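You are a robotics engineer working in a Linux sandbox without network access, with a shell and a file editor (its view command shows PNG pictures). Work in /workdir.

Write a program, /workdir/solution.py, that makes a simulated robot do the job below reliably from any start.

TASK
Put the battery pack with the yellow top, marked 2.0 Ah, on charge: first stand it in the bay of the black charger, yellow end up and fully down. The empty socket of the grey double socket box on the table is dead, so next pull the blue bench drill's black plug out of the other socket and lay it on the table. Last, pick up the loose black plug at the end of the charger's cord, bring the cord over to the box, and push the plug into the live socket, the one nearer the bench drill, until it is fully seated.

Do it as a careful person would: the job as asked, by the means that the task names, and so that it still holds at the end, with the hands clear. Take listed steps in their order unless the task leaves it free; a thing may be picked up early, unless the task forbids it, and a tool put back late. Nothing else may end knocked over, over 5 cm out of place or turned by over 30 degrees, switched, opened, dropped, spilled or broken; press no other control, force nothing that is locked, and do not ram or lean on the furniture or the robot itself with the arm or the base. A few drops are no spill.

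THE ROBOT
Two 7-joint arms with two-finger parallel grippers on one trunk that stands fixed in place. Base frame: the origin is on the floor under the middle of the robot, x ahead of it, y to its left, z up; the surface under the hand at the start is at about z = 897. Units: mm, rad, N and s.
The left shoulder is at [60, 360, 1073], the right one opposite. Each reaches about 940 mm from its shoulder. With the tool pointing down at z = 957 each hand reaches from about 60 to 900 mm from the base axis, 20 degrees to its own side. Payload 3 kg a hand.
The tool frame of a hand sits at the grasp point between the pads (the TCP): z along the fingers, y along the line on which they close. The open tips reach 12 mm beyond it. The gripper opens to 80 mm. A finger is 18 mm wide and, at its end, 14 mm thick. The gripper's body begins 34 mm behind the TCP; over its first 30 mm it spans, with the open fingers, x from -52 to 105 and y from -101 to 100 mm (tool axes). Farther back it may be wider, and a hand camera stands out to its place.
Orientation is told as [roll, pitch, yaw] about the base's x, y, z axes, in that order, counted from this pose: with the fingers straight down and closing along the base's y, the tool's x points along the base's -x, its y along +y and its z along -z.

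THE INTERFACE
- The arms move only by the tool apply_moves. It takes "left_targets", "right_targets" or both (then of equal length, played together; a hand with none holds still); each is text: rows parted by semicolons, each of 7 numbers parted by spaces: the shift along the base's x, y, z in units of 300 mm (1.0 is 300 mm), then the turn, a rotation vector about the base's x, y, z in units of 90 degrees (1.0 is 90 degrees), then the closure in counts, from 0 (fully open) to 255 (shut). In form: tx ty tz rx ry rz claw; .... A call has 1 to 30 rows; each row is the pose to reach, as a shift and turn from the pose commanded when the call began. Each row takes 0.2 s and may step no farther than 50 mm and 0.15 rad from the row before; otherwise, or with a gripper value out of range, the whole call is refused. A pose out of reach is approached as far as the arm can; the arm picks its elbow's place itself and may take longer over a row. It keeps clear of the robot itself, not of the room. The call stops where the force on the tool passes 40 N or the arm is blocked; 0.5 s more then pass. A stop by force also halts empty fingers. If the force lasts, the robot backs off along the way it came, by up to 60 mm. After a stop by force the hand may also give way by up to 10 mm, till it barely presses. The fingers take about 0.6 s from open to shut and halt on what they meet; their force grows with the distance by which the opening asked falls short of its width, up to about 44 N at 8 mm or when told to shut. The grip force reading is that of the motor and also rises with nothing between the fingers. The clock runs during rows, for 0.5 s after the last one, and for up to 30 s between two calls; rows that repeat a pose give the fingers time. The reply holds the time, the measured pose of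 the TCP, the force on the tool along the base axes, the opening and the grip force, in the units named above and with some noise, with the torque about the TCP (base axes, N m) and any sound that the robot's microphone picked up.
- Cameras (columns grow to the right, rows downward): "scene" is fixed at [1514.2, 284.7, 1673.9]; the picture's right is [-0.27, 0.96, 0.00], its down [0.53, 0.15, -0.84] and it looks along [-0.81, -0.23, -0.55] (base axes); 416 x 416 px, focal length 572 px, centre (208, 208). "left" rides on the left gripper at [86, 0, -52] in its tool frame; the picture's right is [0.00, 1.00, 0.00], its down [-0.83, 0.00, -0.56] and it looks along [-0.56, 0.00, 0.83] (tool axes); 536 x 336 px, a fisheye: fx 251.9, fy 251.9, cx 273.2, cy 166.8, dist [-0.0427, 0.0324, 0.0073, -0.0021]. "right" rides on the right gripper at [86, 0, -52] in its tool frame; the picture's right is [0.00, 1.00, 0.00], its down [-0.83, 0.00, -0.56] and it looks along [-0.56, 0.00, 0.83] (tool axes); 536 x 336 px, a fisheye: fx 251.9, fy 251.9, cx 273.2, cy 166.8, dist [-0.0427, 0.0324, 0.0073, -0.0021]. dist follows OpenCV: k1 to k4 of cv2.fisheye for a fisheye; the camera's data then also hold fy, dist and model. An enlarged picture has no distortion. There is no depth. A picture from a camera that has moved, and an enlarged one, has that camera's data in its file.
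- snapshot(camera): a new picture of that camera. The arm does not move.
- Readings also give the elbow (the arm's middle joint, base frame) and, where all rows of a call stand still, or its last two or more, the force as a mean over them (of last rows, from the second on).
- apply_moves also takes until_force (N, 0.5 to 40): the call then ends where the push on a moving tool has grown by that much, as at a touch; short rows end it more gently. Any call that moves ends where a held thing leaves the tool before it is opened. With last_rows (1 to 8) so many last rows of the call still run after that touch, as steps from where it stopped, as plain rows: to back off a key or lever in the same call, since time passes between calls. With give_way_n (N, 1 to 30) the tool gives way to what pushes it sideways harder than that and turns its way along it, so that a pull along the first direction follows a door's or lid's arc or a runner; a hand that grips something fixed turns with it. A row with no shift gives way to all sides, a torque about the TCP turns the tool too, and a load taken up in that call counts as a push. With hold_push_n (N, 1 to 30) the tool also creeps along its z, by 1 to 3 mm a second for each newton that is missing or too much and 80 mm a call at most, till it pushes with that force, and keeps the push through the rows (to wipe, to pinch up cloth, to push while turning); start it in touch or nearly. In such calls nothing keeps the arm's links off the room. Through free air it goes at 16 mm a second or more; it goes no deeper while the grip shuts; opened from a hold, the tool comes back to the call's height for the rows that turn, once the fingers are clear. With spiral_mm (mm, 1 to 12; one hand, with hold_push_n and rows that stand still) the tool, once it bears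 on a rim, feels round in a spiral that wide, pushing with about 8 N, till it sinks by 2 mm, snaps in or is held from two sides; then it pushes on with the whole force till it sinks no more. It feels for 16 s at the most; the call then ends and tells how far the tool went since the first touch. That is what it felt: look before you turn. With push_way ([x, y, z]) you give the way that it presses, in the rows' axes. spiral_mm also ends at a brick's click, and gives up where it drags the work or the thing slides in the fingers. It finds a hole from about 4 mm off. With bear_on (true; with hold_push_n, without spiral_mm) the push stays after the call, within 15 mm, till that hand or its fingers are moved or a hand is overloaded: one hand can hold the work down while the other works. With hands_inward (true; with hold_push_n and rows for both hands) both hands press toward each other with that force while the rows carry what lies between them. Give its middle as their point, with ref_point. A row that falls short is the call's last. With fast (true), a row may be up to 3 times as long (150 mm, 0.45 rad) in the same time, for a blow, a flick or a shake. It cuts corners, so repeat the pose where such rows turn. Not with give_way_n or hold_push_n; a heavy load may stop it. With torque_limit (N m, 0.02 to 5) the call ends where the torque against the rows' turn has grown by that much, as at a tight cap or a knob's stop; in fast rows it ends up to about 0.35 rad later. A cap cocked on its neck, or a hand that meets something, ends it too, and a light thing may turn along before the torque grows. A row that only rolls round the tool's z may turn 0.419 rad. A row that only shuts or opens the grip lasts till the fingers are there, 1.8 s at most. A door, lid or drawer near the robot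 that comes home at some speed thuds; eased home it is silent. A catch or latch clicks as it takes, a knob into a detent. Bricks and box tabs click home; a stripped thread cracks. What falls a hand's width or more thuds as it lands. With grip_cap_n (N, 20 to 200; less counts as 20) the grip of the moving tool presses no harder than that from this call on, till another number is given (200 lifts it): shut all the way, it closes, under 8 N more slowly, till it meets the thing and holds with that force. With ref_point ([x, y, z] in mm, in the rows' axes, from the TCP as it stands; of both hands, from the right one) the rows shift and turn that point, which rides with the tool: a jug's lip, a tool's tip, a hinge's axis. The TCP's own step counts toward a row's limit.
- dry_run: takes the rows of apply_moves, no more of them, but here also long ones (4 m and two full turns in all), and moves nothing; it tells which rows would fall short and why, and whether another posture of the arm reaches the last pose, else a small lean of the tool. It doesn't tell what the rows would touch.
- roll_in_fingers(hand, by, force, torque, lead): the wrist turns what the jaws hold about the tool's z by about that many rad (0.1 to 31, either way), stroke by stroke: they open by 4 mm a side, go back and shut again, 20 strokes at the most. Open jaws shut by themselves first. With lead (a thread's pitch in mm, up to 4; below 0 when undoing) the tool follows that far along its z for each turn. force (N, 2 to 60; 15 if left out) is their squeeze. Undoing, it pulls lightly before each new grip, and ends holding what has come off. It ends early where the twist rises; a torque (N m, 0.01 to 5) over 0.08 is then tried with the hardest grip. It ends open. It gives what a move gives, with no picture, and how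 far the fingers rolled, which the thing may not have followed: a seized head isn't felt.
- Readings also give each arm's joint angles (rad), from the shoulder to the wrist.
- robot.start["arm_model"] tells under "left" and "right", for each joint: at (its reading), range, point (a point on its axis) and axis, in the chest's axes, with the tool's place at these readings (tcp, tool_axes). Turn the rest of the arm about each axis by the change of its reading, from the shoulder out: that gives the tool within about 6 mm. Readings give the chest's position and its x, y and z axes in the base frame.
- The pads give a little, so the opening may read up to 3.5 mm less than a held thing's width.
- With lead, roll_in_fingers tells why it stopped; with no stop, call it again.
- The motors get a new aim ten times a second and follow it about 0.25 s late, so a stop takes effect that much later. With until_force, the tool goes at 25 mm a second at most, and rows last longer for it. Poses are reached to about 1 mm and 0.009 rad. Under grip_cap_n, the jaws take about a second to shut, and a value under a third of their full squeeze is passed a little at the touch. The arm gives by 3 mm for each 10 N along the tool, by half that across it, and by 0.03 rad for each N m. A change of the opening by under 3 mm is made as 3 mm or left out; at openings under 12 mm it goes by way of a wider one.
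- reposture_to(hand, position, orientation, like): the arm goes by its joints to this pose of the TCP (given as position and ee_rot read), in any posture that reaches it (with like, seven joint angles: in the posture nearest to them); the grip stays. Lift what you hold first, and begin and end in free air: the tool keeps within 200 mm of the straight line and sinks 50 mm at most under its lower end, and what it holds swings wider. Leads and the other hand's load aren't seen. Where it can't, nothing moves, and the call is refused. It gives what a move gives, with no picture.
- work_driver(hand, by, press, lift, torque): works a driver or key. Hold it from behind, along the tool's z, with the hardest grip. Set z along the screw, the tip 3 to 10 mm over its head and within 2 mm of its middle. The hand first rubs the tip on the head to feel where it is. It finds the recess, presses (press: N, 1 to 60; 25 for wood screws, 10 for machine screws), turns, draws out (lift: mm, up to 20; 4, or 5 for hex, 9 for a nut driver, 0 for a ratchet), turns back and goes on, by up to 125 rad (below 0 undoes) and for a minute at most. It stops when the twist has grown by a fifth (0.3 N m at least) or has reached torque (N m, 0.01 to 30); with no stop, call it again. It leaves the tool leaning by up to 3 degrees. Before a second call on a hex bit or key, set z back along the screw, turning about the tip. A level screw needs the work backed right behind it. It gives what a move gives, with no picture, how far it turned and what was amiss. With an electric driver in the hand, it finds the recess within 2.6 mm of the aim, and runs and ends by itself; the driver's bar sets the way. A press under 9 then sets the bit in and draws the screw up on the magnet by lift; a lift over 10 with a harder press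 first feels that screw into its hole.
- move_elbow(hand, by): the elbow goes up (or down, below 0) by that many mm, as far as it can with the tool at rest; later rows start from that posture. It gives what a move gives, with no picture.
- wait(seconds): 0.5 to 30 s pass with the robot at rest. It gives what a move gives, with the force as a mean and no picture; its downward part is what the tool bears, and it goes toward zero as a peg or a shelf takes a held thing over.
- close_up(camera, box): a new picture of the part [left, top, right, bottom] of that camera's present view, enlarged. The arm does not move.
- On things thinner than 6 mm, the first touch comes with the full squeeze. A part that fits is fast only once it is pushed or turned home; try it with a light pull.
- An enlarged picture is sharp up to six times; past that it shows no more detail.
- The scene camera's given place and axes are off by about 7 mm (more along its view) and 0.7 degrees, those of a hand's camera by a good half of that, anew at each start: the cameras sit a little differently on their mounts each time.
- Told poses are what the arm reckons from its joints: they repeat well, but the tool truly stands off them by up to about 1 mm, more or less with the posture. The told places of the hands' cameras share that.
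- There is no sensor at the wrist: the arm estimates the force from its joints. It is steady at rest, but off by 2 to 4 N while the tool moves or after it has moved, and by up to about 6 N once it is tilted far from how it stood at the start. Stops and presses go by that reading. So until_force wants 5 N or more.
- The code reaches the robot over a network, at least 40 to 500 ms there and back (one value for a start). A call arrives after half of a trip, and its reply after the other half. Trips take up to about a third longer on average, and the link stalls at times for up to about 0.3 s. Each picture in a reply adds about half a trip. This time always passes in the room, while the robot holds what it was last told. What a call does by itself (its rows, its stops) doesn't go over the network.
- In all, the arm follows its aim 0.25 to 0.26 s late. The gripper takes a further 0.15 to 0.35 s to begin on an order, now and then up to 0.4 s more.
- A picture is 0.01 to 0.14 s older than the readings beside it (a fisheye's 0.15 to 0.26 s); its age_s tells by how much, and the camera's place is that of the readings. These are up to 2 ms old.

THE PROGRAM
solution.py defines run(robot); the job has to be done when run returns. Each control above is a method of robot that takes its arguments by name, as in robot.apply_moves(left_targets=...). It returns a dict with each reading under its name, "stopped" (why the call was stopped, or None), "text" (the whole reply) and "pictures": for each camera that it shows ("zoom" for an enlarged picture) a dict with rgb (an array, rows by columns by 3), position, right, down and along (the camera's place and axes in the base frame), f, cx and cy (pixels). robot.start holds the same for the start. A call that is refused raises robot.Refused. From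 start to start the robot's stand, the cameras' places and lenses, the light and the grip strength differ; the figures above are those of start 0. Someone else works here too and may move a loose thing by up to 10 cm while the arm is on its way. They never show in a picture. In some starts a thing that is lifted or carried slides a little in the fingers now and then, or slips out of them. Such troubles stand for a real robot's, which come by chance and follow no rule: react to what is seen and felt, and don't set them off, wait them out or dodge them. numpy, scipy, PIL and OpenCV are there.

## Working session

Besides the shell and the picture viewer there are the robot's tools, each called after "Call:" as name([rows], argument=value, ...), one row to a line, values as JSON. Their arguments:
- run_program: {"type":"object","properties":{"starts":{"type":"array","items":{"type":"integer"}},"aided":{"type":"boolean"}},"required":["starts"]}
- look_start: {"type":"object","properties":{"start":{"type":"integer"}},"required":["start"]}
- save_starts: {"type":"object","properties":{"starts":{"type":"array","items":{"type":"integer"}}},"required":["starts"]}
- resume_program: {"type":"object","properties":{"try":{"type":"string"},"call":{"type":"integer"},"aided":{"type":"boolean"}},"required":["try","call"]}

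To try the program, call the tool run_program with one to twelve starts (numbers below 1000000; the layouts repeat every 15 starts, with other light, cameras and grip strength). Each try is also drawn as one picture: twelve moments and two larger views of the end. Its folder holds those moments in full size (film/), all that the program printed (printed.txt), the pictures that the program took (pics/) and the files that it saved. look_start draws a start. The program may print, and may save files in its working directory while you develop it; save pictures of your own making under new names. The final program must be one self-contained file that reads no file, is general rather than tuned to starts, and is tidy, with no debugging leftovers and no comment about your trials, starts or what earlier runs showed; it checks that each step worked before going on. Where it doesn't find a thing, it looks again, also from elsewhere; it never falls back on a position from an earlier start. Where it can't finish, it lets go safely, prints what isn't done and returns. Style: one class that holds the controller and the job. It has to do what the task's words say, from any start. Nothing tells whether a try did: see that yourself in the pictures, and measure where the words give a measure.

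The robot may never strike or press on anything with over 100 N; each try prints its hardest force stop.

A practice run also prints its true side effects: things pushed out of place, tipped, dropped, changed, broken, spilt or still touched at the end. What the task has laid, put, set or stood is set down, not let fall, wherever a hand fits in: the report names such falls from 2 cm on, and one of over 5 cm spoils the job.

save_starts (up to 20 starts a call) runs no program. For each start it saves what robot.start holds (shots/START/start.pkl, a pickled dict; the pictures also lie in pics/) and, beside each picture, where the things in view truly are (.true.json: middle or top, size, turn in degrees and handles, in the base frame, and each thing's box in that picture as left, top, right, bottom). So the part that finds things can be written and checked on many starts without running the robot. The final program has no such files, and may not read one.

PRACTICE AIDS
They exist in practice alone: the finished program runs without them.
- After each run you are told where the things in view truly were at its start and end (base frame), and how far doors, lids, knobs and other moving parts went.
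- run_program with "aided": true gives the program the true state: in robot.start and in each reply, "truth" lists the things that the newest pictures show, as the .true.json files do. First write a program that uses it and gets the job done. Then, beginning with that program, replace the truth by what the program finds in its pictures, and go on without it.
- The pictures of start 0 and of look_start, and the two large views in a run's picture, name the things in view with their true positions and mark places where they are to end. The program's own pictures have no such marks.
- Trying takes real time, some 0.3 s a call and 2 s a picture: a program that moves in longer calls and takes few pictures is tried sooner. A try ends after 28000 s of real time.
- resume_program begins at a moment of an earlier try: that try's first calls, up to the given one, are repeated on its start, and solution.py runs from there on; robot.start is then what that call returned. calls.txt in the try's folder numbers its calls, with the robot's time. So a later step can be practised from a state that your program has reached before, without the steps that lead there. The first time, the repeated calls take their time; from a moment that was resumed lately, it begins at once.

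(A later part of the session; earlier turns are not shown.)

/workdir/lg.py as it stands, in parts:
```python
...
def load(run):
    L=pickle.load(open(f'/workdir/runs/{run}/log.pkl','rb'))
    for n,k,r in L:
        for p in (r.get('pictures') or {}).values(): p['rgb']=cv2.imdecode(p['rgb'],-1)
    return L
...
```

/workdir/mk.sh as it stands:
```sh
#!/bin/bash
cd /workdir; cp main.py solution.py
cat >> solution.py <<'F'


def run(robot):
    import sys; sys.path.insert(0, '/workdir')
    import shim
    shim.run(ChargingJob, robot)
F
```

Call:
run_program(starts=[15,16,17])

```text
start 15: the program ran to its end; ended at 270 s after 197 calls; force stops 0; side effects: none; picture: runs/011_start15/film.png
truly, at the start (base frame, mm): battery pack middle [510.0, 270.0, 943.0], turned 90.0 degrees; charger bay top [680.0, 170.0, 918.0], turned 90.0 degrees; drill plug middle [800.0, -140.0, 955.0], turned -90.0 degrees; charger plug middle [533.0, -69.0, 919.0], turned 91.0 degrees; socket middle [800.0, -140.0, 940.0], turned 90.0 degrees; battery charger middle [697.0, 170.0, 922.0], turned 90.0 degrees; charger cord middle [536.0, 12.0, 905.0]; drill cord middle [770.0, -244.0, 966.0]; wooden mallet middle [690.0, -430.0, 927.0], turned -180.0 degrees; wood oil beaker middle [950.0, 290.0, 967.0], turned 99.0 degrees
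truly, at the end (base frame, mm): battery pack middle [681.0, 170.0, 963.0], turned 90.0 degrees; charger bay top [680.0, 170.0, 918.0], turned 90.0 degrees; drill plug middle [697.0, -198.0, 918.0], turned -85.0 degrees; charger plug middle [800.0, -139.0, 955.0], turned -90.0 degrees; socket middle [800.0, -140.0, 940.0], turned 90.0 degrees; wooden mallet middle [690.0, -430.0, 927.0], turned -180.0 degrees; drill cord middle [721.0, -286.0, 969.0]; safety goggles middle [550.0, 650.0, 934.0], turned 90.0 degrees; battery charger middle [697.0, 170.0, 922.0], turned 90.0 degrees
Done: the battery pack is on charge.

start 16: the program ran to its end; ended at 307 s after 193 calls; force stops 0; side effects: none; picture: runs/011_start16/film.png
truly, at the start (base frame, mm): battery pack middle [460.0, 270.0, 943.0], turned 90.0 degrees; charger bay top [630.0, 170.0, 918.0], turned 90.0 degrees; drill plug middle [750.0, -140.0, 955.0], turned -90.0 degrees; charger plug middle [483.0, -69.0, 919.0], turned 91.0 degrees; socket middle [750.0, -140.0, 940.0], turned 90.0 degrees; drill cord middle [720.0, -245.0, 966.0]; battery charger middle [647.0, 170.0, 922.0], turned 90.0 degrees; charger cord middle [486.0, 12.0, 905.0]; wooden mallet middle [640.0, -430.0, 927.0], turned 180.0 degrees; wood oil beaker middle [900.0, 290.0, 967.0], turned 99.0 degrees
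truly, at the end (base frame, mm): battery pack middle [631.0, 170.0, 963.0], turned 90.0 degrees; charger bay top [630.0, 170.0, 918.0], turned 90.0 degrees; drill plug middle [650.0, -196.0, 918.0], turned -86.0 degrees; charger plug middle [750.0, -140.0, 955.0], turned -90.0 degrees; socket middle [750.0, -140.0, 940.0], turned 90.0 degrees; wooden mallet middle [640.0, -430.0, 927.0], turned 180.0 degrees; drill cord middle [672.0, -283.0, 969.0]; battery charger middle [647.0, 170.0, 922.0], turned 90.0 degrees; safety goggles middle [500.0, 650.0, 934.0], turned 90.0 degrees
Done: the battery pack is on charge.

start 17: the program ran to its end; ended at 158 s after 133 calls; force stops 0; side effects: none; picture: runs/011_start17/film.png
truly, at the start (base frame, mm): battery pack middle [460.0, 320.0, 943.0], turned 90.0 degrees; charger bay top [630.0, 220.0, 918.0], turned 90.0 degrees; drill plug middle [750.0, -90.0, 955.0], turned -90.0 degrees; charger plug middle [483.0, -19.0, 919.0], turned 91.0 degrees; socket middle [750.0, -90.0, 940.0], turned 90.0 degrees; drill cord middle [720.0, -194.0, 966.0]; battery charger middle [647.0, 220.0, 922.0], turned 90.0 degrees; wooden mallet middle [640.0, -380.0, 927.0], turned -180.0 degrees; charger cord middle [486.0, 62.0, 905.0]; wood oil beaker middle [900.0, 340.0, 967.0], turned 99.0 degrees
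truly, at the end (base frame, mm): battery pack middle [632.0, 220.0, 963.0], turned 90.0 degrees; charger bay top [630.0, 220.0, 918.0], turned 90.0 degrees; drill plug middle [750.0, -90.0, 955.0], turned -90.0 degrees; charger plug middle [483.0, -19.0, 919.0], turned 91.0 degrees; socket middle [750.0, -90.0, 940.0], turned 90.0 degrees; drill cord middle [720.0, -194.0, 966.0]; battery charger middle [647.0, 220.0, 922.0], turned 90.0 degrees; charger cord middle [486.0, 62.0, 905.0]; wooden mallet middle [640.0, -380.0, 927.0], turned -180.0 degrees; steel parts dish middle [1130.0, -20.0, 918.0], turned 90.0 degrees; bolt middle [1095.0, 90.0, 906.0], turned 90.0 degrees; safety goggles middle [500.0, 700.0, 934.0], turned 90.0 degrees
Stopped: the drill's plug lies where the hand cannot take it. Not done: pull the drill's plug and lay it on the table; push the charger's plug into the live socket.
```

```bash
cd /workdir; tail -32 runs/011_start17/calls.txt | cut -c1-260; ls runs/011_start17 runs/011_start17/pics | tail -20
```

```text
102 134.8 s close_up
103 139.5 s apply_moves
104 142.2 s apply_moves
105 142.3 s snapshot
106 142.6 s dry_run
107 145.2 s apply_moves
108 145.3 s close_up
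109 145.6 s dry_run
110 149.5 s apply_moves
111 149.7 s close_up
112 150.0 s dry_run
113 150.1 s dry_run
114 150.3 s dry_run
115 150.5 s dry_run
116 150.6 s dry_run
117 150.8 s dry_run
118 150.9 s dry_run
119 151.1 s dry_run
120 152.5 s apply_moves
121 152.6 s close_up
122 154.2 s dry_run
123 154.4 s dry_run
124 154.6 s dry_run
125 154.8 s dry_run
126 154.9 s dry_run
127 155.1 s dry_run
128 155.3 s dry_run
129 155.5 s dry_run
130 155.7 s dry_run
131 155.9 s dry_run
132 157.3 s apply_moves
133 158.2 s apply_moves
104_zoom.json
104_zoom.png
107_zoom.json
107_zoom.png
111_left.json
111_left.png
114_zoom.json
114_zoom.png
118_zoom.json
118_zoom.png
121_zoom.json
121_zoom.png
125_right.json
125_right.png
128_zoom.json
128_zoom.png
132_zoom.json
132_zoom.png
142_zoom.json
142_zoom.png
```

View /workdir/runs/011_start17/film.png

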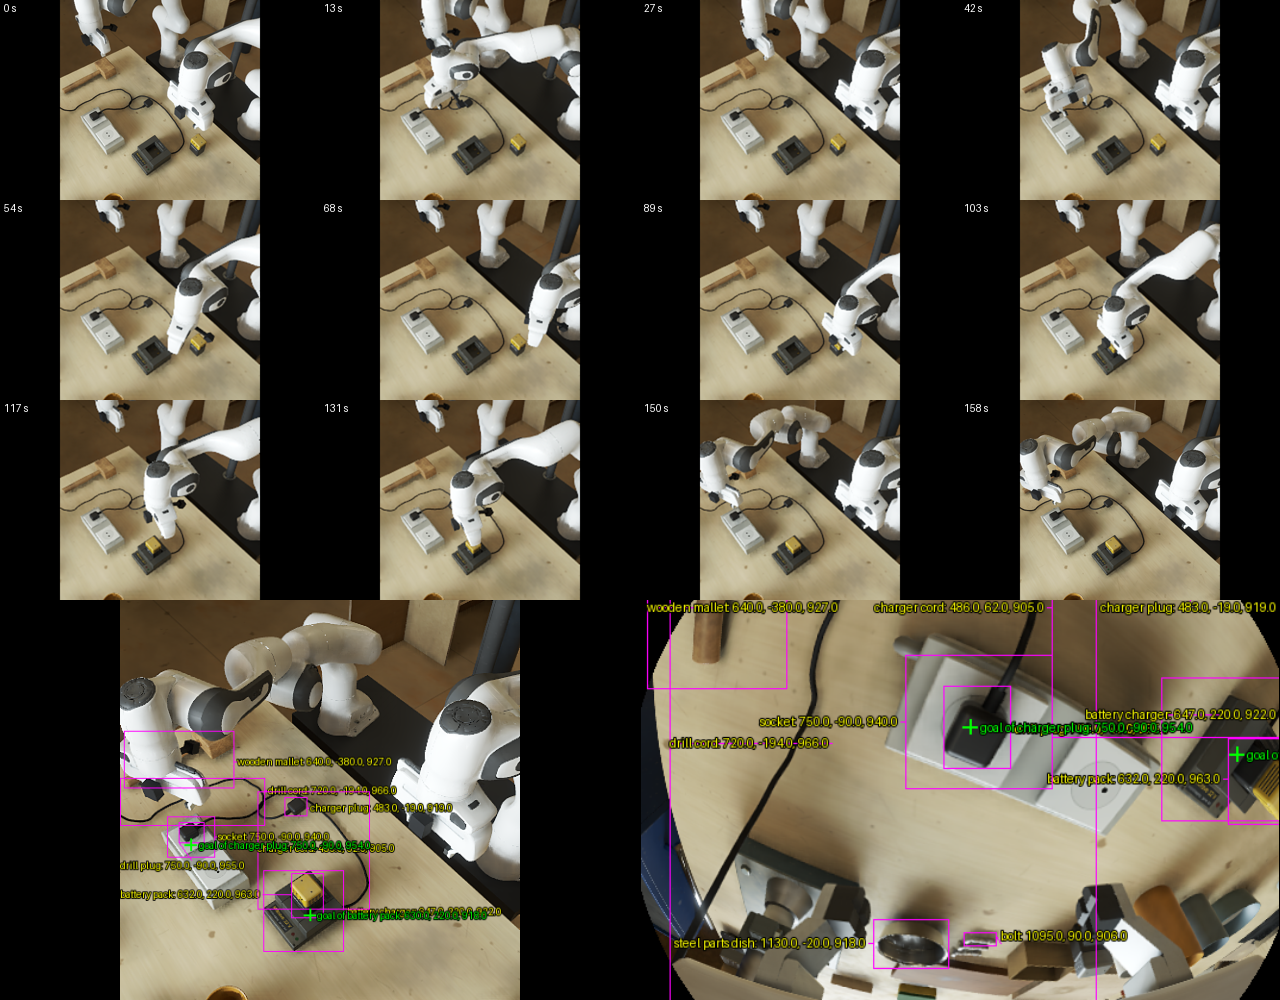

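```bash
cd /workdir; ./mk.sh
```

```text
(no output)
```

Call:
run_program(starts=[17], aided=true)

```text
start 17: the program ran to its end; ended at 277 s after 194 calls; force stops 0; side effects: none; picture: runs/012_start17/film.png
truly, at the start (base frame, mm): battery pack middle [460.0, 320.0, 943.0], turned 90.0 degrees; charger bay top [630.0, 220.0, 918.0], turned 90.0 degrees; drill plug middle [750.0, -90.0, 955.0], turned -90.0 degrees; charger plug middle [483.0, -19.0, 919.0], turned 91.0 degrees; socket middle [750.0, -90.0, 940.0], turned 90.0 degrees; drill cord middle [720.0, -194.0, 966.0]; battery charger middle [647.0, 220.0, 922.0], turned 90.0 degrees; wooden mallet middle [640.0, -380.0, 927.0], turned -180.0 degrees; charger cord middle [486.0, 62.0, 905.0]; wood oil beaker middle [900.0, 340.0, 967.0], turned 99.0 degrees
truly, at the end (base frame, mm): battery pack middle [632.0, 221.0, 963.0], turned 91.0 degrees; charger bay top [630.0, 220.0, 918.0], turned 90.0 degrees; drill plug middle [643.0, -151.0, 918.0], turned -98.0 degrees; charger plug middle [750.0, -90.0, 955.0], turned -90.0 degrees; socket middle [750.0, -90.0, 940.0], turned 90.0 degrees; wooden mallet middle [640.0, -380.0, 927.0], turned -180.0 degrees; drill cord middle [661.0, -218.0, 971.0]; battery charger middle [647.0, 220.0, 922.0], turned 90.0 degrees; charger cord middle [528.0, 54.0, 916.0]; safety goggles middle [500.0, 700.0, 934.0], turned 90.0 degrees
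Done: the battery pack is on charge.
```

```bash
cd /workdir; cat > jt.py <<'E'
import sys,pickle,numpy as np
np.set_printoptions(precision=2,suppress=True,linewidth=170)
L=pickle.load(open(f'runs/{sys.argv[1]}/log.pkl','rb')); h=sys.argv[2]
if len(sys.argv)>3: print(L[0][2]['arm_model'][h])
for i,(n,k,r) in enumerate(L):
    if n in('apply_moves',) and h+'_targets' in k or n=='start' or n in('reposture_to','move_elbow'):
        print(i,np.round(r[h+'_position']),np.array(r[h+'_ee_rot']),np.array(r[h+'_joint angles']),np.round(r[h+'_elbow']))
    if n=='dry_run' and 'fall short' in r['text']: print(i,'DRY',r['text'][:300])
E
python jt.py 012_start17 right 1
```

```text
{'at': [0.16441, 0.03456, 0.09879, 1.62804, -0.00332, 1.47899, 0.26267], 'range': [[-2.86234, 2.86234], [-1.72788, 1.72788], [-2.86234, 2.86234], [0.10472, 3.03687], [-2.86234, 2.86234], [-0.57596, 3.12414], [-3.64774, 2.07694]], 'point': [[60.0, -360.0, 0.0], [60.0, -360.0, 0.0], [70.8, -358.2, 315.8], [150.4, -336.8, 313.0], [526.9, -235.5, 360.0], [526.9, -235.5, 360.0], [611.9, -212.6, 253.0]], 'axis': [[0.0, 0.0, 1.0], [-0.1637, 0.9865, 0.0], [0.0341, 0.0057, 0.9994], [-0.2601, 0.9656, 0.0034], [0.9615, 0.2593, -0.0914], [-0.2604, 0.9655, 0.0001], [0.0002, 0.0001, -1.0]], 'slides': [False, False, False, False, False, False, False], 'tcp': [611.9, -212.5, 153.0], 'tool_axes': [[-1.0, -0.0008, -0.0002], [-0.0008, 1.0, 0.0001], [0.0002, 0.0001, -1.0]]}
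0 [ 612. -212. 1226.] [0. 0. 0.] [ 0.16  0.04  0.1   1.63 -0.    1.48  0.26] [ 151. -337. 1386.]
2 [ 530. -160. 1197.] [0. 0. 0.] [ 0.22 -0.17  0.16  1.93  0.03  1.38  0.38] [  84. -341. 1398.]
24 [ 589.  -61. 1118.] [ 0.   -0.2   0.51] [ 0.29  0.05  0.23  1.94 -0.01  0.95  0.01] [ 146. -315. 1385.]
27 [ 682.  -93. 1060.] [ 0.    0.   -0.58] [ 0.32  0.41  0.1   1.53 -0.04  1.2   1.01] [ 249. -288. 1330.]
30 [ 699.  -18. 1078.] [ 0.   -0.5  -0.49] [ 0.57  0.42  0.01  1.56 -0.54  0.97  1.33] [ 232. -249. 1328.]
33 [ 682.   12. 1078.] [-0.01 -0.5   1.52] [-0.12  0.51  0.71  1.59  0.12  0.88 -1.1 ] [ 275. -331. 1317.]
36 [ 616.   43. 1060.] [ 0.   -0.    1.62] [ 0.18  0.5   0.56  1.48 -0.27  1.24 -0.84] [ 262. -277. 1316.]
38 [ 450. -360. 1198.] [0. 0. 0.] [-0.29 -0.55  0.23  2.27  0.12  1.41 -0.12] [ -28. -314. 1384.]
104 [ 530. -160. 1197.] [0.   0.   0.01] [-0.19 -0.2   0.54  1.93  0.1   1.38  0.32] [  76. -320. 1397.]
107 [ 704.  -62. 1088.] [ 0.   -0.   -0.53] [ 0.07  0.57  0.52  1.29 -0.28  1.35  1.1 ] [ 288. -304. 1301.]
110 [ 773.  -81. 1107.] [-0.   -0.    0.37] [ 0.22  0.99  0.52  0.48 -0.43  1.71  0.09] [ 347. -253. 1185.]
113 [ 734. -140. 1088.] [-0.    0.01  1.28] [-0.15  0.61  0.68  1.28 -0.38  1.38 -0.77] [ 300. -344. 1294.]
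116 [ 734. -140. 1088.] [-0.    0.01  1.28] [-0.15  0.61  0.68  1.28 -0.38  1.38 -0.77] [ 300. -344. 1294.]
117 [ 750.  -89. 1032.] [ 0. -0.  0.] [ 0.07  0.72  0.47  1.18 -0.31  1.31  0.52] [ 321. -304. 1262.]
118 [ 750.  -89. 1022.] [ 0.01 -0.    0.  ] [ 0.07  0.72  0.47  1.2  -0.31  1.28  0.52] [ 322. -305. 1261.]
120 [750. -89. 967.] [-0.   -0.01 -0.01] [ 0.07  0.76  0.44  1.28 -0.33  1.17  0.54] [ 328. -305. 1251.]
122 [750. -89. 967.] [-0.   -0.01 -0.01] [ 0.07  0.76  0.44  1.28 -0.33  1.17  0.54] [ 328. -305. 1251.]
123 [ 750.  -89. 1004.] [-0.   -0.01 -0.01] [ 0.08  0.73  0.45  1.23 -0.31  1.24  0.53] [ 322. -304. 1259.]
127 [ 637. -154. 1022.] [-0.   0.1 -0. ] [-0.15  0.33  0.55  1.79 -0.15  1.16  0.44] [ 234. -344. 1349.]
129 [ 636. -153. 1022.] [0.   0.12 0.01] [-0.15  0.34  0.55  1.77 -0.14  1.19  0.43] [ 237. -344. 1347.]
130 [ 637. -153.  948.] [ 0.    0.12 -0.  ] [-0.13  0.43  0.51  1.85 -0.19  1.03  0.46] [ 262. -345. 1329.]
131 [ 637. -153.  948.] [ 0.    0.12 -0.  ] [-0.13  0.43  0.51  1.85 -0.19  1.03  0.46] [ 262. -345. 1329.]
132 [ 642. -154.  993.] [ 0.    0.12 -0.  ] [-0.13  0.39  0.52  1.79 -0.16  1.13  0.44] [ 250. -344. 1338.]
133 [ 642. -154.  993.] [ 0.    0.12 -0.  ] [-0.13  0.39  0.52  1.79 -0.16  1.13  0.44] [ 250. -344. 1338.]
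135 [ 641. -154. 1033.] [ 0.    0.12 -0.  ] [-0.13  0.34  0.52  1.74 -0.13  1.22  0.43] [ 238. -342. 1346.]
136 [ 597. -168. 1176.] [-0.   -0.    0.35] [-0.2   0.02  0.55  1.77 -0.01  1.34  0.01] [ 144. -333. 1387.]
139 [ 581. -121. 1056.] [-0.    0.   -0.54] [-0.11  0.1   0.56  2.   -0.06  1.06  1.02] [ 167. -328. 1380.]
142 [ 651. -140. 1076.] [0.   0.   0.35] [-0.21  0.3   0.64  1.72 -0.19  1.18  0.12] [ 224. -345. 1355.]
145 [ 610. -200. 1056.] [0.   0.   1.26] [-0.39  0.12  0.7   2.   -0.08  1.06 -0.92] [ 172. -349. 1380.]
147 [ 749.  -89. 1039.] [-0.01 -0.   -0.  ] [ 0.09  0.71  0.44  1.17 -0.29  1.32  0.51] [ 318. -301. 1264.]
149 [ 530. -160. 1198.] [ 0.  0. -0.] [-0.15 -0.19  0.51  1.93  0.09  1.38  0.33] [  78. -322. 1397.]
152 [ 428.  -18. 1056.] [ 0.    0.   -0.23] [-0.02 -0.16  0.75  2.24  0.13  1.02  0.88] [  70. -304. 1395.]
155 [ 501.  -14. 1076.] [ 0.   -0.    0.66] [-0.02  0.04  0.69  2.01 -0.03  1.09  0.03] [ 138. -309. 1386.]
158 [ 480.  -84. 1056.] [-0.   -0.    1.57] [-0.02 -0.14  0.59  2.25  0.09  1.01 -1.06] [  84. -315. 1396.]
161 [ 480.  -84. 1056.] [-0.   -0.    1.57] [-0.02 -0.14  0.59  2.25  0.09  1.01 -1.06] [  84. -315. 1396.]
162 [ 488.  -36. 1032.] [-0.   -0.21  2.46] [ 0.04  0.04  0.55  2.12  0.2   1.05 -1.96] [ 143. -313. 1385.]
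163 [488. -36. 985.] [-0.01 -0.21  2.46] [ 0.06  0.11  0.55  2.18  0.18  0.92 -1.96] [ 163. -311. 1379.]
165 [479. -28. 931.] [-0.01 -0.21  2.46] [ 0.01  0.22  0.62  2.23  0.11  0.78 -1.91] [ 193. -311. 1367.]
167 [479. -28. 931.] [-0.01 -0.21  2.46] [ 0.01  0.22  0.62  2.23  0.11  0.78 -1.91] [ 193. -311. 1367.]
168 [ 478.  -28. 1004.] [-0.01 -0.21  2.46] [-0.02  0.08  0.64  2.17  0.19  0.96 -1.95] [ 151. -312. 1383.]
171 [ 750.  -89. 1004.] [ 0.   -0.03 -0.01] [ 0.28  0.67  0.14  1.28 -0.1   1.17  0.43] [ 306. -278. 1271.]
173 [ 751.  -89. 1004.] [ 0.   -0.01 -0.  ] [ 0.28  0.68  0.14  1.25 -0.1   1.2   0.43] [ 310. -277. 1266.]
174 [751. -90. 975.] [ 0.   -0.01 -0.  ] [ 0.28  0.71  0.14  1.28 -0.1   1.15  0.43] [ 314. -276. 1260.]
175 [751. -89. 966.] [ 0.   -0.02 -0.  ] [ 0.28  0.71  0.14  1.3  -0.11  1.12  0.43] [ 315. -275. 1259.]
176 [751. -89. 966.] [ 0.   -0.02 -0.  ] [ 0.28  0.71  0.14  1.3  -0.11  1.12  0.43] [ 315. -275. 1259.]
177 [ 749.  -89. 1011.] [ 0.   -0.02 -0.  ] [ 0.28  0.67  0.14  1.25 -0.1   1.21  0.43] [ 307. -277. 1270.]
178 [ 749.  -89. 1011.] [ 0.   -0.02 -0.  ] [ 0.28  0.67  0.14  1.25 -0.1   1.21  0.43] [ 307. -277. 1270.]
180 [ 750.  -89. 1032.] [ 0.   -0.02 -0.  ] [ 0.28  0.66  0.14  1.22 -0.1   1.25  0.42] [ 305. -277. 1273.]
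181 [ 710. -106. 1176.] [0.   0.   0.37] [ 0.24  0.51  0.2   1.09 -0.1   1.55  0.04] [ 274. -291. 1310.]
184 [ 725.  -56. 1056.] [-0.    0.   -0.53] [ 0.37  0.62  0.08  1.21 -0.05  1.32  0.98] [ 292. -262. 1281.]
186 DRY right hand would fall short: row 2 (row 2: the arm is stretched; short by 15.0 mm and 0.157 rad; no clear posture reaches the last pose from here; it does with the tool turned by [0.471, -0.209, 0.0] rad about the base axes)
188 [ 772.  -82. 1076.] [0.   0.   0.37] [ 0.28  0.84  0.19  0.8  -0.14  1.51  0.05] [ 333. -264. 1224.]
191 [ 754. -134. 1056.] [-0.   -0.01  1.27] [ 0.09  0.63  0.33  1.22 -0.19  1.31 -0.87] [ 307. -310. 1281.]
194 [ 450. -360. 1198.] [ 0.  0. -0.] [-0.2  -0.54  0.16  2.27  0.08  1.41 -0.08] [ -28. -329. 1386.]
```

```bash
cd /workdir; cat > solution.py <<'E'
def run(robot):
    s=robot.start
    print(s['right_position'],s['right_ee_rot'],s['right_joint angles'],s['right_elbow'])
    print(robot.dry_run(right_targets='-0.2 0 0 0 0 0 0')['text'])
    r=robot.apply_moves(right_targets='-0.1 0 0 0 0 0 0;-0.2 0 0 0 0 0 0'); print(r['right_position'],r['right_joint angles'],r['stopped'])
    r=robot.reposture_to(hand='right',position=[450,-360,1197],orientation=[0,0,0],like=[0.16,0.04,0.1,1.63,0,1.48,0.26])
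    print(r['text'])
E
```

```text
(no output)
```

Call:
resume_program(try="011_start17", call=110)

```text
start 17: the program ran to its end; ended at 155 s after 3 calls; force stops 0; side effects: none; picture: runs/013_start17/film.png
truly, at the start (base frame, mm): battery pack middle [460.0, 320.0, 943.0], turned 90.0 degrees; charger bay top [630.0, 220.0, 918.0], turned 90.0 degrees; drill plug middle [750.0, -90.0, 955.0], turned -90.0 degrees; charger plug middle [483.0, -19.0, 919.0], turned 91.0 degrees; socket middle [750.0, -90.0, 940.0], turned 90.0 degrees; drill cord middle [720.0, -194.0, 966.0]; battery charger middle [647.0, 220.0, 922.0], turned 90.0 degrees; wooden mallet middle [640.0, -380.0, 927.0], turned -180.0 degrees; charger cord middle [486.0, 62.0, 905.0]; wood oil beaker middle [900.0, 340.0, 967.0], turned 99.0 degrees
truly, at the end (base frame, mm): battery pack middle [632.0, 220.0, 963.0], turned 90.0 degrees; charger bay top [630.0, 220.0, 918.0], turned 90.0 degrees; drill plug middle [750.0, -90.0, 955.0], turned -90.0 degrees; charger plug middle [483.0, -19.0, 919.0], turned 91.0 degrees; socket middle [750.0, -90.0, 940.0], turned 90.0 degrees; wooden mallet middle [640.0, -380.0, 927.0], turned -180.0 degrees; battery charger middle [647.0, 220.0, 922.0], turned 90.0 degrees; drill cord middle [720.0, -194.0, 966.0]; charger cord middle [486.0, 62.0, 905.0]; safety goggles middle [500.0, 700.0, 934.0], turned 90.0 degrees
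[773.4, -80.2, 1107.3] [0.003, -0.002, 0.375] [0.339, 0.991, 0.126, 0.44, -0.103, 1.712, 0.017] [348.1, -247.9, 1178.0]
right hand would fall short: row 1 (row 1: joint 4 at its end (1 is at the shoulder); short by 42.0 mm and 0.0 rad; another posture of the arm reaches the last pose)
[756.5, -78.9, 1108.0] [0.38, 1.171, 0.07, 0.091, -0.068, 1.885, 0.01] None
time_s: 155.2
left_position: [450.0, 360.1, 1197.4]
left_ee_rot: [0.003, 0.005, 0.003]
left_ft_force: [1.6, -1.7, 0.3]
left_wrist_torque: [0.09, 0.15, 0.02]
left_opening: 80.0
left_finger_force: 0.0
left_joint angles: [0.733, -0.649, -0.55, 2.255, -0.323, 1.473, 0.318]
left_elbow: [-11.9, 481.8, 1366.9]
right_position: [449.9, -360.3, 1197.8]
right_ee_rot: [0.003, 0.0, 0.005]
right_ft_force: [0.4, -0.4, -0.1]
right_wrist_torque: [0.03, -0.01, 0.22]
right_opening: 80.0
right_finger_force: 0.0
right_joint angles: [-0.408, -0.569, 0.316, 2.267, 0.173, 1.422, -0.171]
right_elbow: [-25.1, -294.9, 1382.1]
chest position: [0.2, -0.0, 1072.9]
chest axes: [[1.0, -0.0001, 0.0], [0.0001, 1.0, 0.0], [0.0, 0.0, 1.0]]
```

```bash
cd /workdir; cat > jt2.py <<'E'
import sys,pickle,glob,numpy as np
np.set_printoptions(precision=2,suppress=True,linewidth=170)
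for f in sorted(glob.glob(f'runs/{sys.argv[1]}*/log.pkl')):
    L=pickle.load(open(f,'rb')); print(f)
    for h in('left','right'):
        M=[(i,r) for i,(n,k,r) in enumerate(L) if n=='apply_moves' and h+'_targets' in k]
        J=np.array([r[h+'_joint angles'] for i,r in M]); print('  ',h,J.min(0),J.max(0))
        if len(sys.argv)>2:
          for i,r in M:
            if r[h+'_joint angles'][3]<float(sys.argv[2]): print('     ',i,np.round(r[h+'_position']),np.array(r[h+'_ee_rot']),r[h+'_joint angles'][3])
E
python jt2.py 010; python jt2.py 010_start[36] 1.05
```

```text
runs/010_start1/log.pkl
   left [-0.42 -0.56 -0.15  1.48 -0.68  0.74 -1.07] [0.31 0.7  1.11 2.65 0.16 1.42 1.4 ]
   right [-0.42 -0.55 -0.06  0.7  -0.54  0.83 -2.03] [0.55 0.89 0.7  2.36 0.54 1.56 1.35]
runs/010_start2/log.pkl
   left [ 0.   -0.7  -0.61  1.59 -0.48  0.75 -1.26] [0.83 0.35 0.41 2.68 0.38 1.47 1.32]
   right [-0.26 -0.55 -0.21  0.54 -0.53  0.81 -2.03] [0.6  0.94 0.68 2.28 0.34 1.67 1.32]
runs/010_start3/log.pkl
   left [-1.77 -0.53  0.01  1.16 -1.16  0.98 -0.62] [0.22 1.33 2.3  2.4  0.   1.91 1.66]
   right [-0.62 -0.56 -0.03  0.76 -0.51  0.85 -1.95] [0.52 0.93 0.9  2.28 0.19 1.67 1.29]
runs/010_start4/log.pkl
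   left [-0.44 -0.61 -0.32  1.47 -0.72  0.74 -1.07] [0.47 0.73 1.15 2.58 0.18 1.42 1.42]
   right [-0.56 -0.55  0.03  0.69 -0.56  0.86 -2.17] [0.49 0.9  0.82 2.34 0.45 1.57 1.36]
runs/010_start5/log.pkl
   left [ 0.03 -1.25 -1.8   1.6  -0.93  0.75 -1.26] [2.25 0.35 0.37 2.7  0.39 1.68 1.48]
   right [-0.32 -0.56  0.03  0.47 -0.55  0.78 -1.87] [0.55 1.04 0.73 2.28 0.3  1.72 1.33]
runs/010_start6/log.pkl
   left [-1.68 -0.54 -0.03  0.69 -1.44  0.98 -0.73] [ 0.27  1.46  2.4   2.39 -0.02  2.1   1.79]
   right [-0.6  -0.56 -0.05  0.71 -0.49  0.92 -2.17] [0.53 0.92 0.85 2.28 0.2  1.68 1.29]
runs/010_start3/log.pkl
   left [-1.77 -0.53  0.01  1.16 -1.16  0.98 -0.62] [0.22 1.33 2.3  2.4  0.   1.91 1.66]
   right [-0.62 -0.56 -0.03  0.76 -0.51  0.85 -1.95] [0.52 0.93 0.9  2.28 0.19 1.67 1.29]
      107 [ 756. -108. 1087.] [ 0.    0.   -0.61] 1.044
      112 [ 778. -147. 1107.] [0.   0.   0.29] 0.88
      115 [ 780. -189. 1087.] [-0.    0.    1.19] 1.038
      118 [ 780. -189. 1087.] [-0.    0.    1.18] 1.038
      119 [ 798. -138. 1032.] [-0.04 -0.02  0.01] 0.892
      120 [ 798. -137. 1022.] [-0.03 -0.01  0.01] 0.901
      122 [ 800. -139.  967.] [-0.03 -0.01  0.  ] 1.018
      124 [ 800. -139.  967.] [-0.03 -0.01  0.  ] 1.019
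      125 [ 800. -139. 1003.] [-0.03 -0.01  0.  ] 0.953
      174 [ 800. -140. 1004.] [ 0.   -0.04  0.01] 1.047
      176 [ 800. -140. 1003.] [-0.02 -0.04 -0.01] 1.044
      178 [ 800. -140. 1003.] [-0.02 -0.04 -0.02] 1.042
      181 [ 800. -139. 1003.] [-0.01 -0.03 -0.01] 1.021
      183 [ 800. -140. 1003.] [-0.03 -0.05  0.  ] 1.038
      187 [ 798. -138. 1011.] [-0.03 -0.05 -0.01] 1.04
      188 [ 798. -138. 1011.] [-0.03 -0.05 -0.01] 1.04
      190 [ 799. -138. 1031.] [-0.03 -0.05 -0.01] 0.991
      191 [ 758. -151. 1175.] [-0.   -0.    0.29] 0.78
      194 [ 775. -106. 1055.] [-0.    0.   -0.62] 0.955
      199 [ 797. -144. 1075.] [0.   0.   0.29] 0.757
      202 [ 799. -186. 1056.] [ 0.   -0.    1.19] 0.962
runs/010_start6/log.pkl
   left [-1.68 -0.54 -0.03  0.69 -1.44  0.98 -0.73] [ 0.27  1.46  2.4   2.39 -0.02  2.1   1.79]
      54 [ 811.  375. 1120.] [ 0.  0. -1.] 0.717
      62 [ 799.  291. 1148.] [ 0.   -0.   -0.09] 0.695
      67 [ 796.  207. 1121.] [-0.  -0.   0.8] 0.723
      123 [ 746.  646. 1120.] [-0.01  0.01 -0.62] 0.801
      130 [ 764.  563. 1149.] [ 0.   -0.    0.28] 0.817
      134 [ 793.  485. 1121.] [0.   0.   1.19] 0.82
      159 [ 811.  374. 1121.] [-0.  0. -1.] 0.686
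      167 [ 798.  292. 1149.] [ 0.   -0.   -0.09] 0.686
      172 [ 795.  208. 1121.] [0.   0.   0.81] 0.703
   right [-0.6  -0.56 -0.05  0.71 -0.49  0.92 -2.17] [0.53 0.92 0.85 2.28 0.2  1.68 1.29]
      230 [ 757. -109. 1085.] [ 0.    0.   -0.61] 1.047
      235 [ 778. -145. 1106.] [-0.    0.    0.29] 0.883
      238 [ 780. -189. 1087.] [0.   0.   1.19] 1.038
      241 [ 780. -189. 1087.] [0.   0.   1.19] 1.038
      242 [ 800. -140. 1032.] [0.01 0.   0.01] 0.881
      243 [ 800. -141. 1020.] [0.01 0.   0.01] 0.918
      245 [ 800. -139.  965.] [ 0.01 -0.    0.01] 1.028
      247 [ 800. -140.  965.] [ 0.01 -0.    0.01] 1.03
      248 [ 801. -140. 1003.] [ 0.01 -0.    0.01] 0.96
      298 [ 800. -139. 1003.] [0. 0. 0.] 0.958
      300 [ 801. -139. 1003.] [-0.02 -0.   -0.02] 0.941
      301 [ 800. -139.  976.] [-0.02  0.01 -0.01] 0.984
      302 [ 800. -140.  966.] [-0.01 -0.01 -0.01] 1.037
      303 [ 800. -140.  966.] [-0.01 -0.01 -0.01] 1.04
      304 [ 801. -139. 1010.] [-0.01 -0.01 -0.01] 0.948
      305 [ 801. -139. 1010.] [-0.01 -0.01 -0.01] 0.948
      307 [ 801. -139. 1031.] [-0.01 -0.01 -0.01] 0.89
      308 [ 758. -152. 1174.] [0.   0.   0.28] 0.766
      311 [ 780. -107. 1054.] [-0.    0.   -0.61] 0.908
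      316 [ 801. -145. 1075.] [ 0.   -0.    0.28] 0.71
      319 [ 803. -188. 1055.] [ 0.   -0.    1.18] 0.925
```

```bash
cd /workdir; python jt.py 010_start3 left | cut -c1-150; python jt.py 010_start5 left | cut -c1-150
```

```text
0 [ 609.  288. 1205.] [0. 0. 0.] [ 0.04 -0.03  0.09  1.76  0.    1.41  0.13] [ 133.  350. 1391.]
1 [ 450.  360. 1197.] [-0.  0.  0.] [-0.01 -0.53  0.01  2.27  0.    1.4  -0.  ] [ -30.  359. 1387.]
8 [ 629.   66. 1117.] [ 0.01 -0.2  -0.48] [ 0.22  0.15  0.27  1.82 -0.06  0.98  0.04] [ 178.  311. 1374.]
11 [ 661.  -33. 1077.] [-0.    0.   -1.57] [-0.15  1.03  1.38  1.18 -1.    1.62 -0.58] [ 348.  321. 1223.]
14 [ 731.   -4. 1078.] [-0.01 -0.51 -1.47] [-0.41  1.22  1.53  1.31 -0.93  1.2  -0.62] [ 366.  404. 1178.]
17 [ 746.   27. 1078.] [ 0.   -0.49  0.52] [-0.09  0.8   1.    1.29 -1.16  1.33  1.5 ] [ 323.  315. 1262.]
20 [ 736.   98. 1078.] [0.   0.   0.62] [-0.28  0.9   1.15  1.16 -0.79  1.53  1.33] [ 338.  363. 1244.]
22 [ 450.  360. 1198.] [ 0.   -0.01  0.  ] [-1.77  1.06  2.3   2.21 -0.73  1.75  0.72] [  70.  617. 1275.]
39 [ 479.  260. 1197.] [-0. -0. -0.] [-1.57  0.88  2.23  2.12 -0.66  1.63  0.83] [ 126.  570. 1314.]
42 [ 630.  263. 1122.] [-0.    0.   -1.21] [-1.07  1.02  1.79  1.78 -0.98  1.65 -0.42] [ 254.  549. 1255.]
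45 [ 671.  162. 1150.] [ 0.    0.   -0.31] [-0.69  0.84  1.54  1.46 -0.84  1.63  0.47] [ 295.  448. 1282.]
48 [ 579.  104. 1122.] [-0.01 -0.01  0.59] [-0.87  0.64  1.63  1.83 -0.65  1.39  1.49] [ 241.  447. 1330.]
50 [ 480.  260. 1196.] [0. 0. 0.] [-1.47  0.97  2.2   2.1  -0.74  1.71  0.9 ] [ 151.  585. 1291.]
53 [ 484.  313. 1095.] [ 0.    0.   -1.11] [-1.45  1.33  2.08  2.31 -1.05  1.77 -0.14] [ 166.  647. 1186.]
56 [ 535.  260. 1115.] [-0.    0.   -0.21] [-1.32  1.07  1.98  2.12 -0.94  1.62  0.71] [ 199.  594. 1253.]
59 [ 467.  230. 1095.] [-0.   -0.01  0.7 ] [-1.51  0.94  2.09  2.35 -0.79  1.44  1.66] [ 145.  586. 1293.]
62 [ 510.  268. 1081.] [-0.01 -0.   -0.01] [-1.43  1.08  1.98  2.26 -0.94  1.53  0.93] [ 173.  610. 1251.]
63 [ 510.  269. 1023.] [-0.   -0.01 -0.  ] [-1.43  1.1   1.87  2.35 -1.04  1.43  0.95] [ 176.  617. 1238.]
65 [510. 268. 968.] [-0.   -0.01 -0.  ] [-1.4   1.12  1.74  2.4  -1.15  1.35  0.99] [ 187.  621. 1223.]
67 [511. 268. 968.] [ 0.   -0.01 -0.01] [-1.4   1.12  1.74  2.4  -1.15  1.35  0.98] [ 187.  620. 1223.]
68 [ 510.  269. 1039.] [-0.   -0.01 -0.01] [-1.42  1.1   1.9   2.33 -1.02  1.46  0.95] [ 177.  615. 1240.]
71 [ 681.  171. 1039.] [-0.01 -0.02 -0.01] [-0.76  1.04  1.54  1.66 -1.05  1.48  0.86] [ 316.  489. 1230.]
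74 [ 680.  171. 1040.] [-0.01 -0.02  0.  ] [-0.76  1.04  1.54  1.66 -1.05  1.47  0.87] [ 315.  489. 1231.]
75 [680. 170. 989.] [-0.01 -0.02  0.  ] [-0.76  1.08  1.48  1.71 -1.1   1.4   0.89] [ 322.  495. 1214.]
76 [680. 170. 989.] [-0.01 -0.02  0.  ] [-0.76  1.08  1.48  1.71 -1.1   1.4   0.89] [ 322.  495. 1214.]
77 [ 679.  171. 1034.] [-0.01 -0.02  0.  ] [-0.76  1.03  1.52  1.67 -1.04  1.45  0.87] [ 314.  489. 1233.]
79 [ 679.  171. 1081.] [-0.01 -0.02  0.  ] [-0.76  0.98  1.57  1.6  -0.99  1.53  0.84] [ 308.  480. 1248.]
80 [ 638.  181. 1175.] [-0.   0.  -0.3] [-0.82  0.93  1.76  1.56 -0.92  1.73  0.55] [ 286.  484. 1273.]
83 [ 620.  280. 1122.] [-0.   0.  -1.2] [-1.09  1.15  1.88  1.82 -1.08  1.75 -0.36] [ 258.  571. 1224.]
86 [ 664.  180. 1150.] [ 0.01  0.   -0.29] [-0.76  0.96  1.68  1.51 -0.97  1.7   0.54] [ 301.  474. 1262.]
89 [ 572.  119. 1121.] [0.   0.   0.61] [-0.9   0.81  1.74  1.85 -0.8   1.49  1.59] [ 260.  482. 1301.]
92 [ 639.  183. 1175.] [-0.01  0.   -0.3 ] [-0.82  0.95  1.77  1.56 -0.94  1.74  0.56] [ 288.  486. 1269.]
95 [ 662.  206. 1095.] [-0.   -0.   -1.22] [-0.84  1.15  1.76  1.65 -1.13  1.7  -0.34] [ 309.  516. 1215.]
98 [ 706.  147. 1115.] [ 0.    0.   -0.32] [-0.56  1.04  1.58  1.33 -1.05  1.7   0.49] [ 335.  434. 1234.]
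101 [ 635.  126. 1095.] [0.01 0.   0.58] [-0.73  0.92  1.6   1.67 -0.92  1.54  1.52] [ 301.  467. 1266.]
103 [ 449.  360. 1197.] [-0.01 -0.    0.  ] [-1.58  1.26  2.3   2.19 -0.86  1.91  0.85] [ 119.  645. 1222.]
109 DRY right hand would fall short: row 2 (row 2: the arm is stretched; short by 37.0 mm and 0.436 rad; no clear posture reaches the last pose from h
110 DRY right hand would fall short: row 2 (row 2: the arm is stretched; short by 9.0 mm and 0.122 rad; no clear posture reaches the last pose from he
196 DRY right hand would fall short: row 1, 2 (row 1: the arm is stretched; short by 11.0 mm and 0.105 rad; no clear posture reaches the last pose fro
197 DRY right hand would fall short: row 2 (row 2: the arm is stretched; short by 23.0 mm and 0.349 rad; no clear posture reaches the last pose from h
204 [ 450.  360. 1196.] [-0.01 -0.    0.  ] [-1.58  1.26  2.29  2.18 -0.85  1.91  0.85] [ 118.  644. 1223.]
0 [ 514.  251. 1178.] [0. 0. 0.] [ 0.1  -0.3   0.12  2.11  0.04  1.32  0.21] [  45.  352. 1399.]
1 [ 450.  360. 1197.] [-0. -0.  0.] [ 0.03 -0.54 -0.02  2.28 -0.01  1.4   0.01] [ -31.  365. 1387.]
8 [ 583.  107. 1117.] [-0.   -0.2  -0.45] [ 0.24 -0.04  0.21  2.04  0.01  0.93 -0.01] [ 124.  327. 1392.]
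11 [ 609.   15. 1078.] [ 0.   -0.01 -1.54] [ 0.29  0.31  0.31  1.65 -0.1   1.19 -0.92] [ 217.  287. 1350.]
14 [ 681.   44. 1078.] [ 0.   -0.5  -1.45] [ 0.06  0.35  0.37  1.7   0.39  0.89 -1.26] [ 239.  319. 1343.]
17 [ 696.   76. 1078.] [ 0.   -0.5   0.56] [ 0.67  0.34 -0.19  1.7  -0.47  0.92  1.31] [ 212.  260. 1344.]
20 [ 683.  147. 1078.] [-0.    0.    0.66] [ 0.43  0.34 -0.12  1.6   0.04  1.21  0.96] [ 229.  293. 1344.]
22 [ 450.  360. 1198.] [ 0. -0.  0.] [ 0.34 -0.56 -0.27  2.27 -0.14  1.41  0.14] [ -28.  414. 1383.]
39 [ 481.  260. 1197.] [ 0. -0.  0.] [ 0.41 -0.41 -0.14  2.17 -0.06  1.38  0.29] [  18.  391. 1395.]
42 [ 577.  318. 1122.] [-0.    0.   -1.15] [ 0.48 -0.13 -0.38  2.07 -0.05  1.19 -1.02] [ 106.  371. 1396.]
45 [ 625.  219. 1149.] [-0.   -0.   -0.24] [ 0.52  0.07 -0.28  1.79  0.02  1.29 -0.01] [ 158.  331. 1383.]
48 [ 537.  155. 1122.] [-0.   -0.    0.66] [ 0.58 -0.12 -0.16  2.08 -0.02  1.18  1.08] [ 102.  348. 1397.]
50 [ 480.  261. 1197.] [0. 0. 0.] [ 0.63 -0.43 -0.33  2.16 -0.14  1.4   0.36] [  26.  418. 1393.]
53 [ 430.  368. 1095.] [ 0. -0. -1.] [ 0.7  -0.72 -0.63  2.54 -0.42  1.24 -0.65] [ -28.  499. 1355.]
56 [ 487.  320. 1114.] [ 0.    0.   -0.09] [ 0.6  -0.44 -0.45  2.36 -0.2   1.19  0.17] [  25.  428. 1391.]
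59 [ 423.  284. 1095.] [0.   0.   0.81] [ 0.44 -0.58 -0.21  2.56 -0.13  1.16  1.13] [ -30.  421. 1381.]
62 [ 459.  320. 1082.] [ 0.   -0.01 -0.01] [ 0.58 -0.52 -0.44  2.51 -0.24  1.11  0.29] [   4.  440. 1385.]
63 [ 459.  320. 1023.] [-0.01 -0.01  0.  ] [ 0.6  -0.44 -0.5   2.61 -0.25  0.94  0.29] [  26.  432. 1390.]
65 [460. 320. 968.] [-0.   -0.01 -0.01] [ 0.61 -0.33 -0.53  2.68 -0.24  0.75  0.27] [  56.  414. 1395.]
67 [460. 320. 968.] [-0.   -0.01 -0.01] [ 0.61 -0.33 -0.53  2.68 -0.24  0.75  0.27] [  55.  414. 1395.]
68 [ 460.  320. 1021.] [-0.   -0.01 -0.01] [ 0.58 -0.43 -0.48  2.61 -0.25  0.92  0.29] [  25.  429. 1390.]
69 [ 460.  320. 1021.] [-0.   -0.01 -0.01] [ 0.58 -0.43 -0.48  2.61 -0.25  0.92  0.29] [  25.  428. 1390.]
70 [ 458.  320. 1065.] [-0.   -0.01 -0.01] [ 0.57 -0.5  -0.44  2.54 -0.24  1.05  0.29] [   7.  436. 1386.]
72 [ 459.  320. 1082.] [-0.   -0.01 -0.01] [ 0.57 -0.52 -0.43  2.51 -0.23  1.1   0.29] [   2.  438. 1385.]
73 [ 587.  230. 1174.] [ 0.   -0.   -0.24] [ 0.69 -0.07 -0.44  1.88 -0.03  1.33  0.02] [ 122.  354. 1394.]
76 [ 592.  317. 1123.] [ 0.    0.   -1.14] [ 0.63 -0.09 -0.53  2.02 -0.05  1.2  -1.02] [ 119.  368. 1394.]
79 [ 640.  218. 1149.] [ 0.   -0.   -0.24] [ 0.67  0.12 -0.45  1.73  0.05  1.3  -0.04] [ 170.  319. 1378.]
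82 [ 552.  154. 1122.] [-0.01  0.    0.66] [ 0.75 -0.09 -0.35  2.03 -0.03  1.19  1.08] [ 116.  346. 1394.]
85 [ 416.  324. 1175.] [ 0.01 -0.   -0.1 ] [ 0.78 -0.75 -0.5   2.39 -0.34  1.44  0.34] [ -29.  502. 1353.]
88 [ 428.  362. 1095.] [-0.01  0.   -1.01] [ 0.95 -0.85 -0.79  2.52 -0.58  1.34 -0.5 ] [  -8.  557. 1324.]
91 [ 483.  313. 1115.] [ 0.01  0.   -0.11] [ 0.91 -0.54 -0.69  2.36 -0.36  1.23  0.3 ] [  36.  477. 1377.]
94 [ 419.  278. 1095.] [-0.   -0.01  0.79] [ 0.7  -0.64 -0.42  2.57 -0.27  1.18  1.25] [ -17.  469. 1371.]
97 [ 461.  320. 1082.] [-0. -0.  0.] [ 0.85 -0.58 -0.67  2.49 -0.39  1.16  0.42] [  19.  485. 1372.]
98 [ 461.  320. 1023.] [ 0.   -0.01 -0.01] [ 0.86 -0.52 -0.74  2.59 -0.42  0.98  0.42] [  35.  474. 1378.]
101 [ 461.  320. 1082.] [ 0.   -0.01 -0.01] [ 0.85 -0.59 -0.68  2.49 -0.4   1.15  0.43] [  18.  488. 1371.]
102 [ 588.  230. 1175.] [ 0.    0.   -0.24] [ 1.07 -0.09 -0.79  1.87 -0.07  1.33  0.05] [ 126.  362. 1393.]
105 [ 590.  319. 1122.] [-0.01  0.   -1.14] [ 1.1  -0.15 -0.98  2.03 -0.13  1.2  -0.96] [ 121.  392. 1392.]
108 [ 638.  220. 1150.] [ 0.   -0.01 -0.23] [ 1.09  0.16 -0.91  1.74  0.13  1.3  -0.08] [ 164.  302. 1377.]
111 [ 550.  155. 1122.] [0.   0.01 0.67] [ 1.3  -0.13 -0.87  2.03 -0.1   1.2   1.14] [ 124.  365. 1393.]
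114 [ 419.  325. 1175.] [ 0.   0.  -0.1] [ 1.1  -0.9  -0.7   2.36 -0.53  1.55  0.53] [  13.  571. 1318.]
117 [ 394.  431. 1095.] [-0.   -0.01 -0.81] [ 1.03 -1.25 -0.9   2.55 -0.84  1.63 -0.23] [ -31.  637. 1220.]
120 [ 458.  394. 1115.] [0.01 0.01 0.08] [ 1.08 -0.89 -0.91  2.39 -0.67  1.44  0.59] [  16.  579. 1312.]
123 [ 401.  348. 1095.] [ 0.   -0.01  0.98] [ 0.82 -0.86 -0.65  2.61 -0.5   1.32  1.48] [ -38.  538. 1328.]
126 [ 429.  389. 1082.] [ 0.   -0.01  0.01] [ 1.02 -0.98 -0.9   2.54 -0.73  1.4   0.56] [  -7.  593. 1292.]
127 [ 429.  388. 1023.] [ 0.   -0.01  0.01] [ 1.02 -0.94 -1.01  2.64 -0.81  1.25  0.58] [  -1.  592. 1294.]
129 [430. 389. 968.] [-0.   -0.02 -0.  ] [ 1.05 -0.89 -1.16  2.7  -0.93  1.1   0.6 ] [  14.  593. 1297.]
131 [429. 389. 968.] [-0.   -0.02 -0.  ] [ 1.05 -0.89 -1.16  2.7  -0.93  1.1   0.6 ] [  14.  593. 1297.]
132 [ 429.  388. 1039.] [-0.   -0.01 -0.  ] [ 1.02 -0.97 -0.99  2.62 -0.8   1.29  0.57] [  -4.  595. 1290.]
135 [ 629.  220. 1060.] [-0.01 -0.02 -0.03] [ 2.12 -0.54 -1.7   1.93 -0.58  1.18  0.59] [ 219.  463. 1339.]
138 [ 628.  220. 1061.] [-0.01 -0.02 -0.02] [ 2.11 -0.53 -1.69  1.93 -0.57  1.18  0.6 ] [ 217.  463. 1340.]
139 [ 629.  220. 1010.] [-0.01 -0.02 -0.02] [ 2.18 -0.57 -1.79  1.99 -0.64  1.09  0.64] [ 233.  467. 1329.]
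140 [ 629.  220. 1010.] [-0.   -0.01 -0.03] [ 2.19 -0.58 -1.8   1.98 -0.64  1.1   0.64] [ 234.  467. 1328.]
141 [ 629.  220. 1055.] [-0.   -0.01 -0.03] [ 2.13 -0.54 -1.71  1.93 -0.58  1.18  0.61] [ 220.  462. 1339.]
143 [ 629.  221. 1082.] [-0.   -0.01 -0.03] [ 2.11 -0.52 -1.67  1.89 -0.55  1.24  0.59] [ 214.  458. 1344.]
144 [ 586.  230. 1175.] [-0.   -0.01 -0.24] [ 1.82 -0.52 -1.31  1.86 -0.51  1.44  0.37] [ 172.  475. 1357.]
147 [ 563.  326. 1122.] [-0.    0.   -1.13] [ 1.65 -0.86 -1.22  2.06 -0.8   1.5  -0.46] [ 154.  575. 1300.]
150 [ 611.  227. 1150.] [ 0.01  0.   -0.24] [ 1.98 -0.52 -1.48  1.81 -0.53  1.41  0.37] [ 195.  466. 1351.]
153 [ 524.  163. 1122.] [-0.01  0.    0.67] [ 1.62 -0.4  -1.09  2.12 -0.37  1.24  1.36] [ 137.  445. 1379.]
156 [ 587.  230. 1174.] [-0.   -0.   -0.24] [ 1.84 -0.54 -1.32  1.85 -0.52  1.45  0.39] [ 175.  478. 1355.]
159 [ 607.  263. 1095.] [ 0.    0.   -1.16] [ 1.93 -0.79 -1.42  1.94 -0.8   1.42 -0.43] [ 211.  534. 1304.]
162 [ 654.  207. 1116.] [ 0.   -0.01 -0.25] [ 2.25 -0.61 -1.7   1.7  -0.62  1.38  0.4 ] [ 243.  456. 1326.]
165 [ 586.  182. 1095.] [-0.    0.01  0.65] [ 1.98 -0.34 -1.54  1.99 -0.36  1.19  1.23] [ 176.  421. 1372.]
167 [ 450.  360. 1197.] [ 0. -0. -0.] [ 1.28 -0.98 -0.82  2.22 -0.66  1.68  0.65] [  50.  599. 1295.]
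201 DRY right hand would fall short: row 2 (row 2: the arm is stretched; short by 29.0 mm and 0.332 rad; no clear posture reaches the last pose from h
279 DRY right hand would fall short: row 2 (row 2: the arm is stretched; short by 14.0 mm and 0.157 rad; no clear posture reaches the last pose from h
286 [ 450.  360. 1197.] [ 0. -0. -0.] [ 1.26 -0.97 -0.82  2.22 -0.65  1.68  0.64] [  48.  596. 1298.]
```

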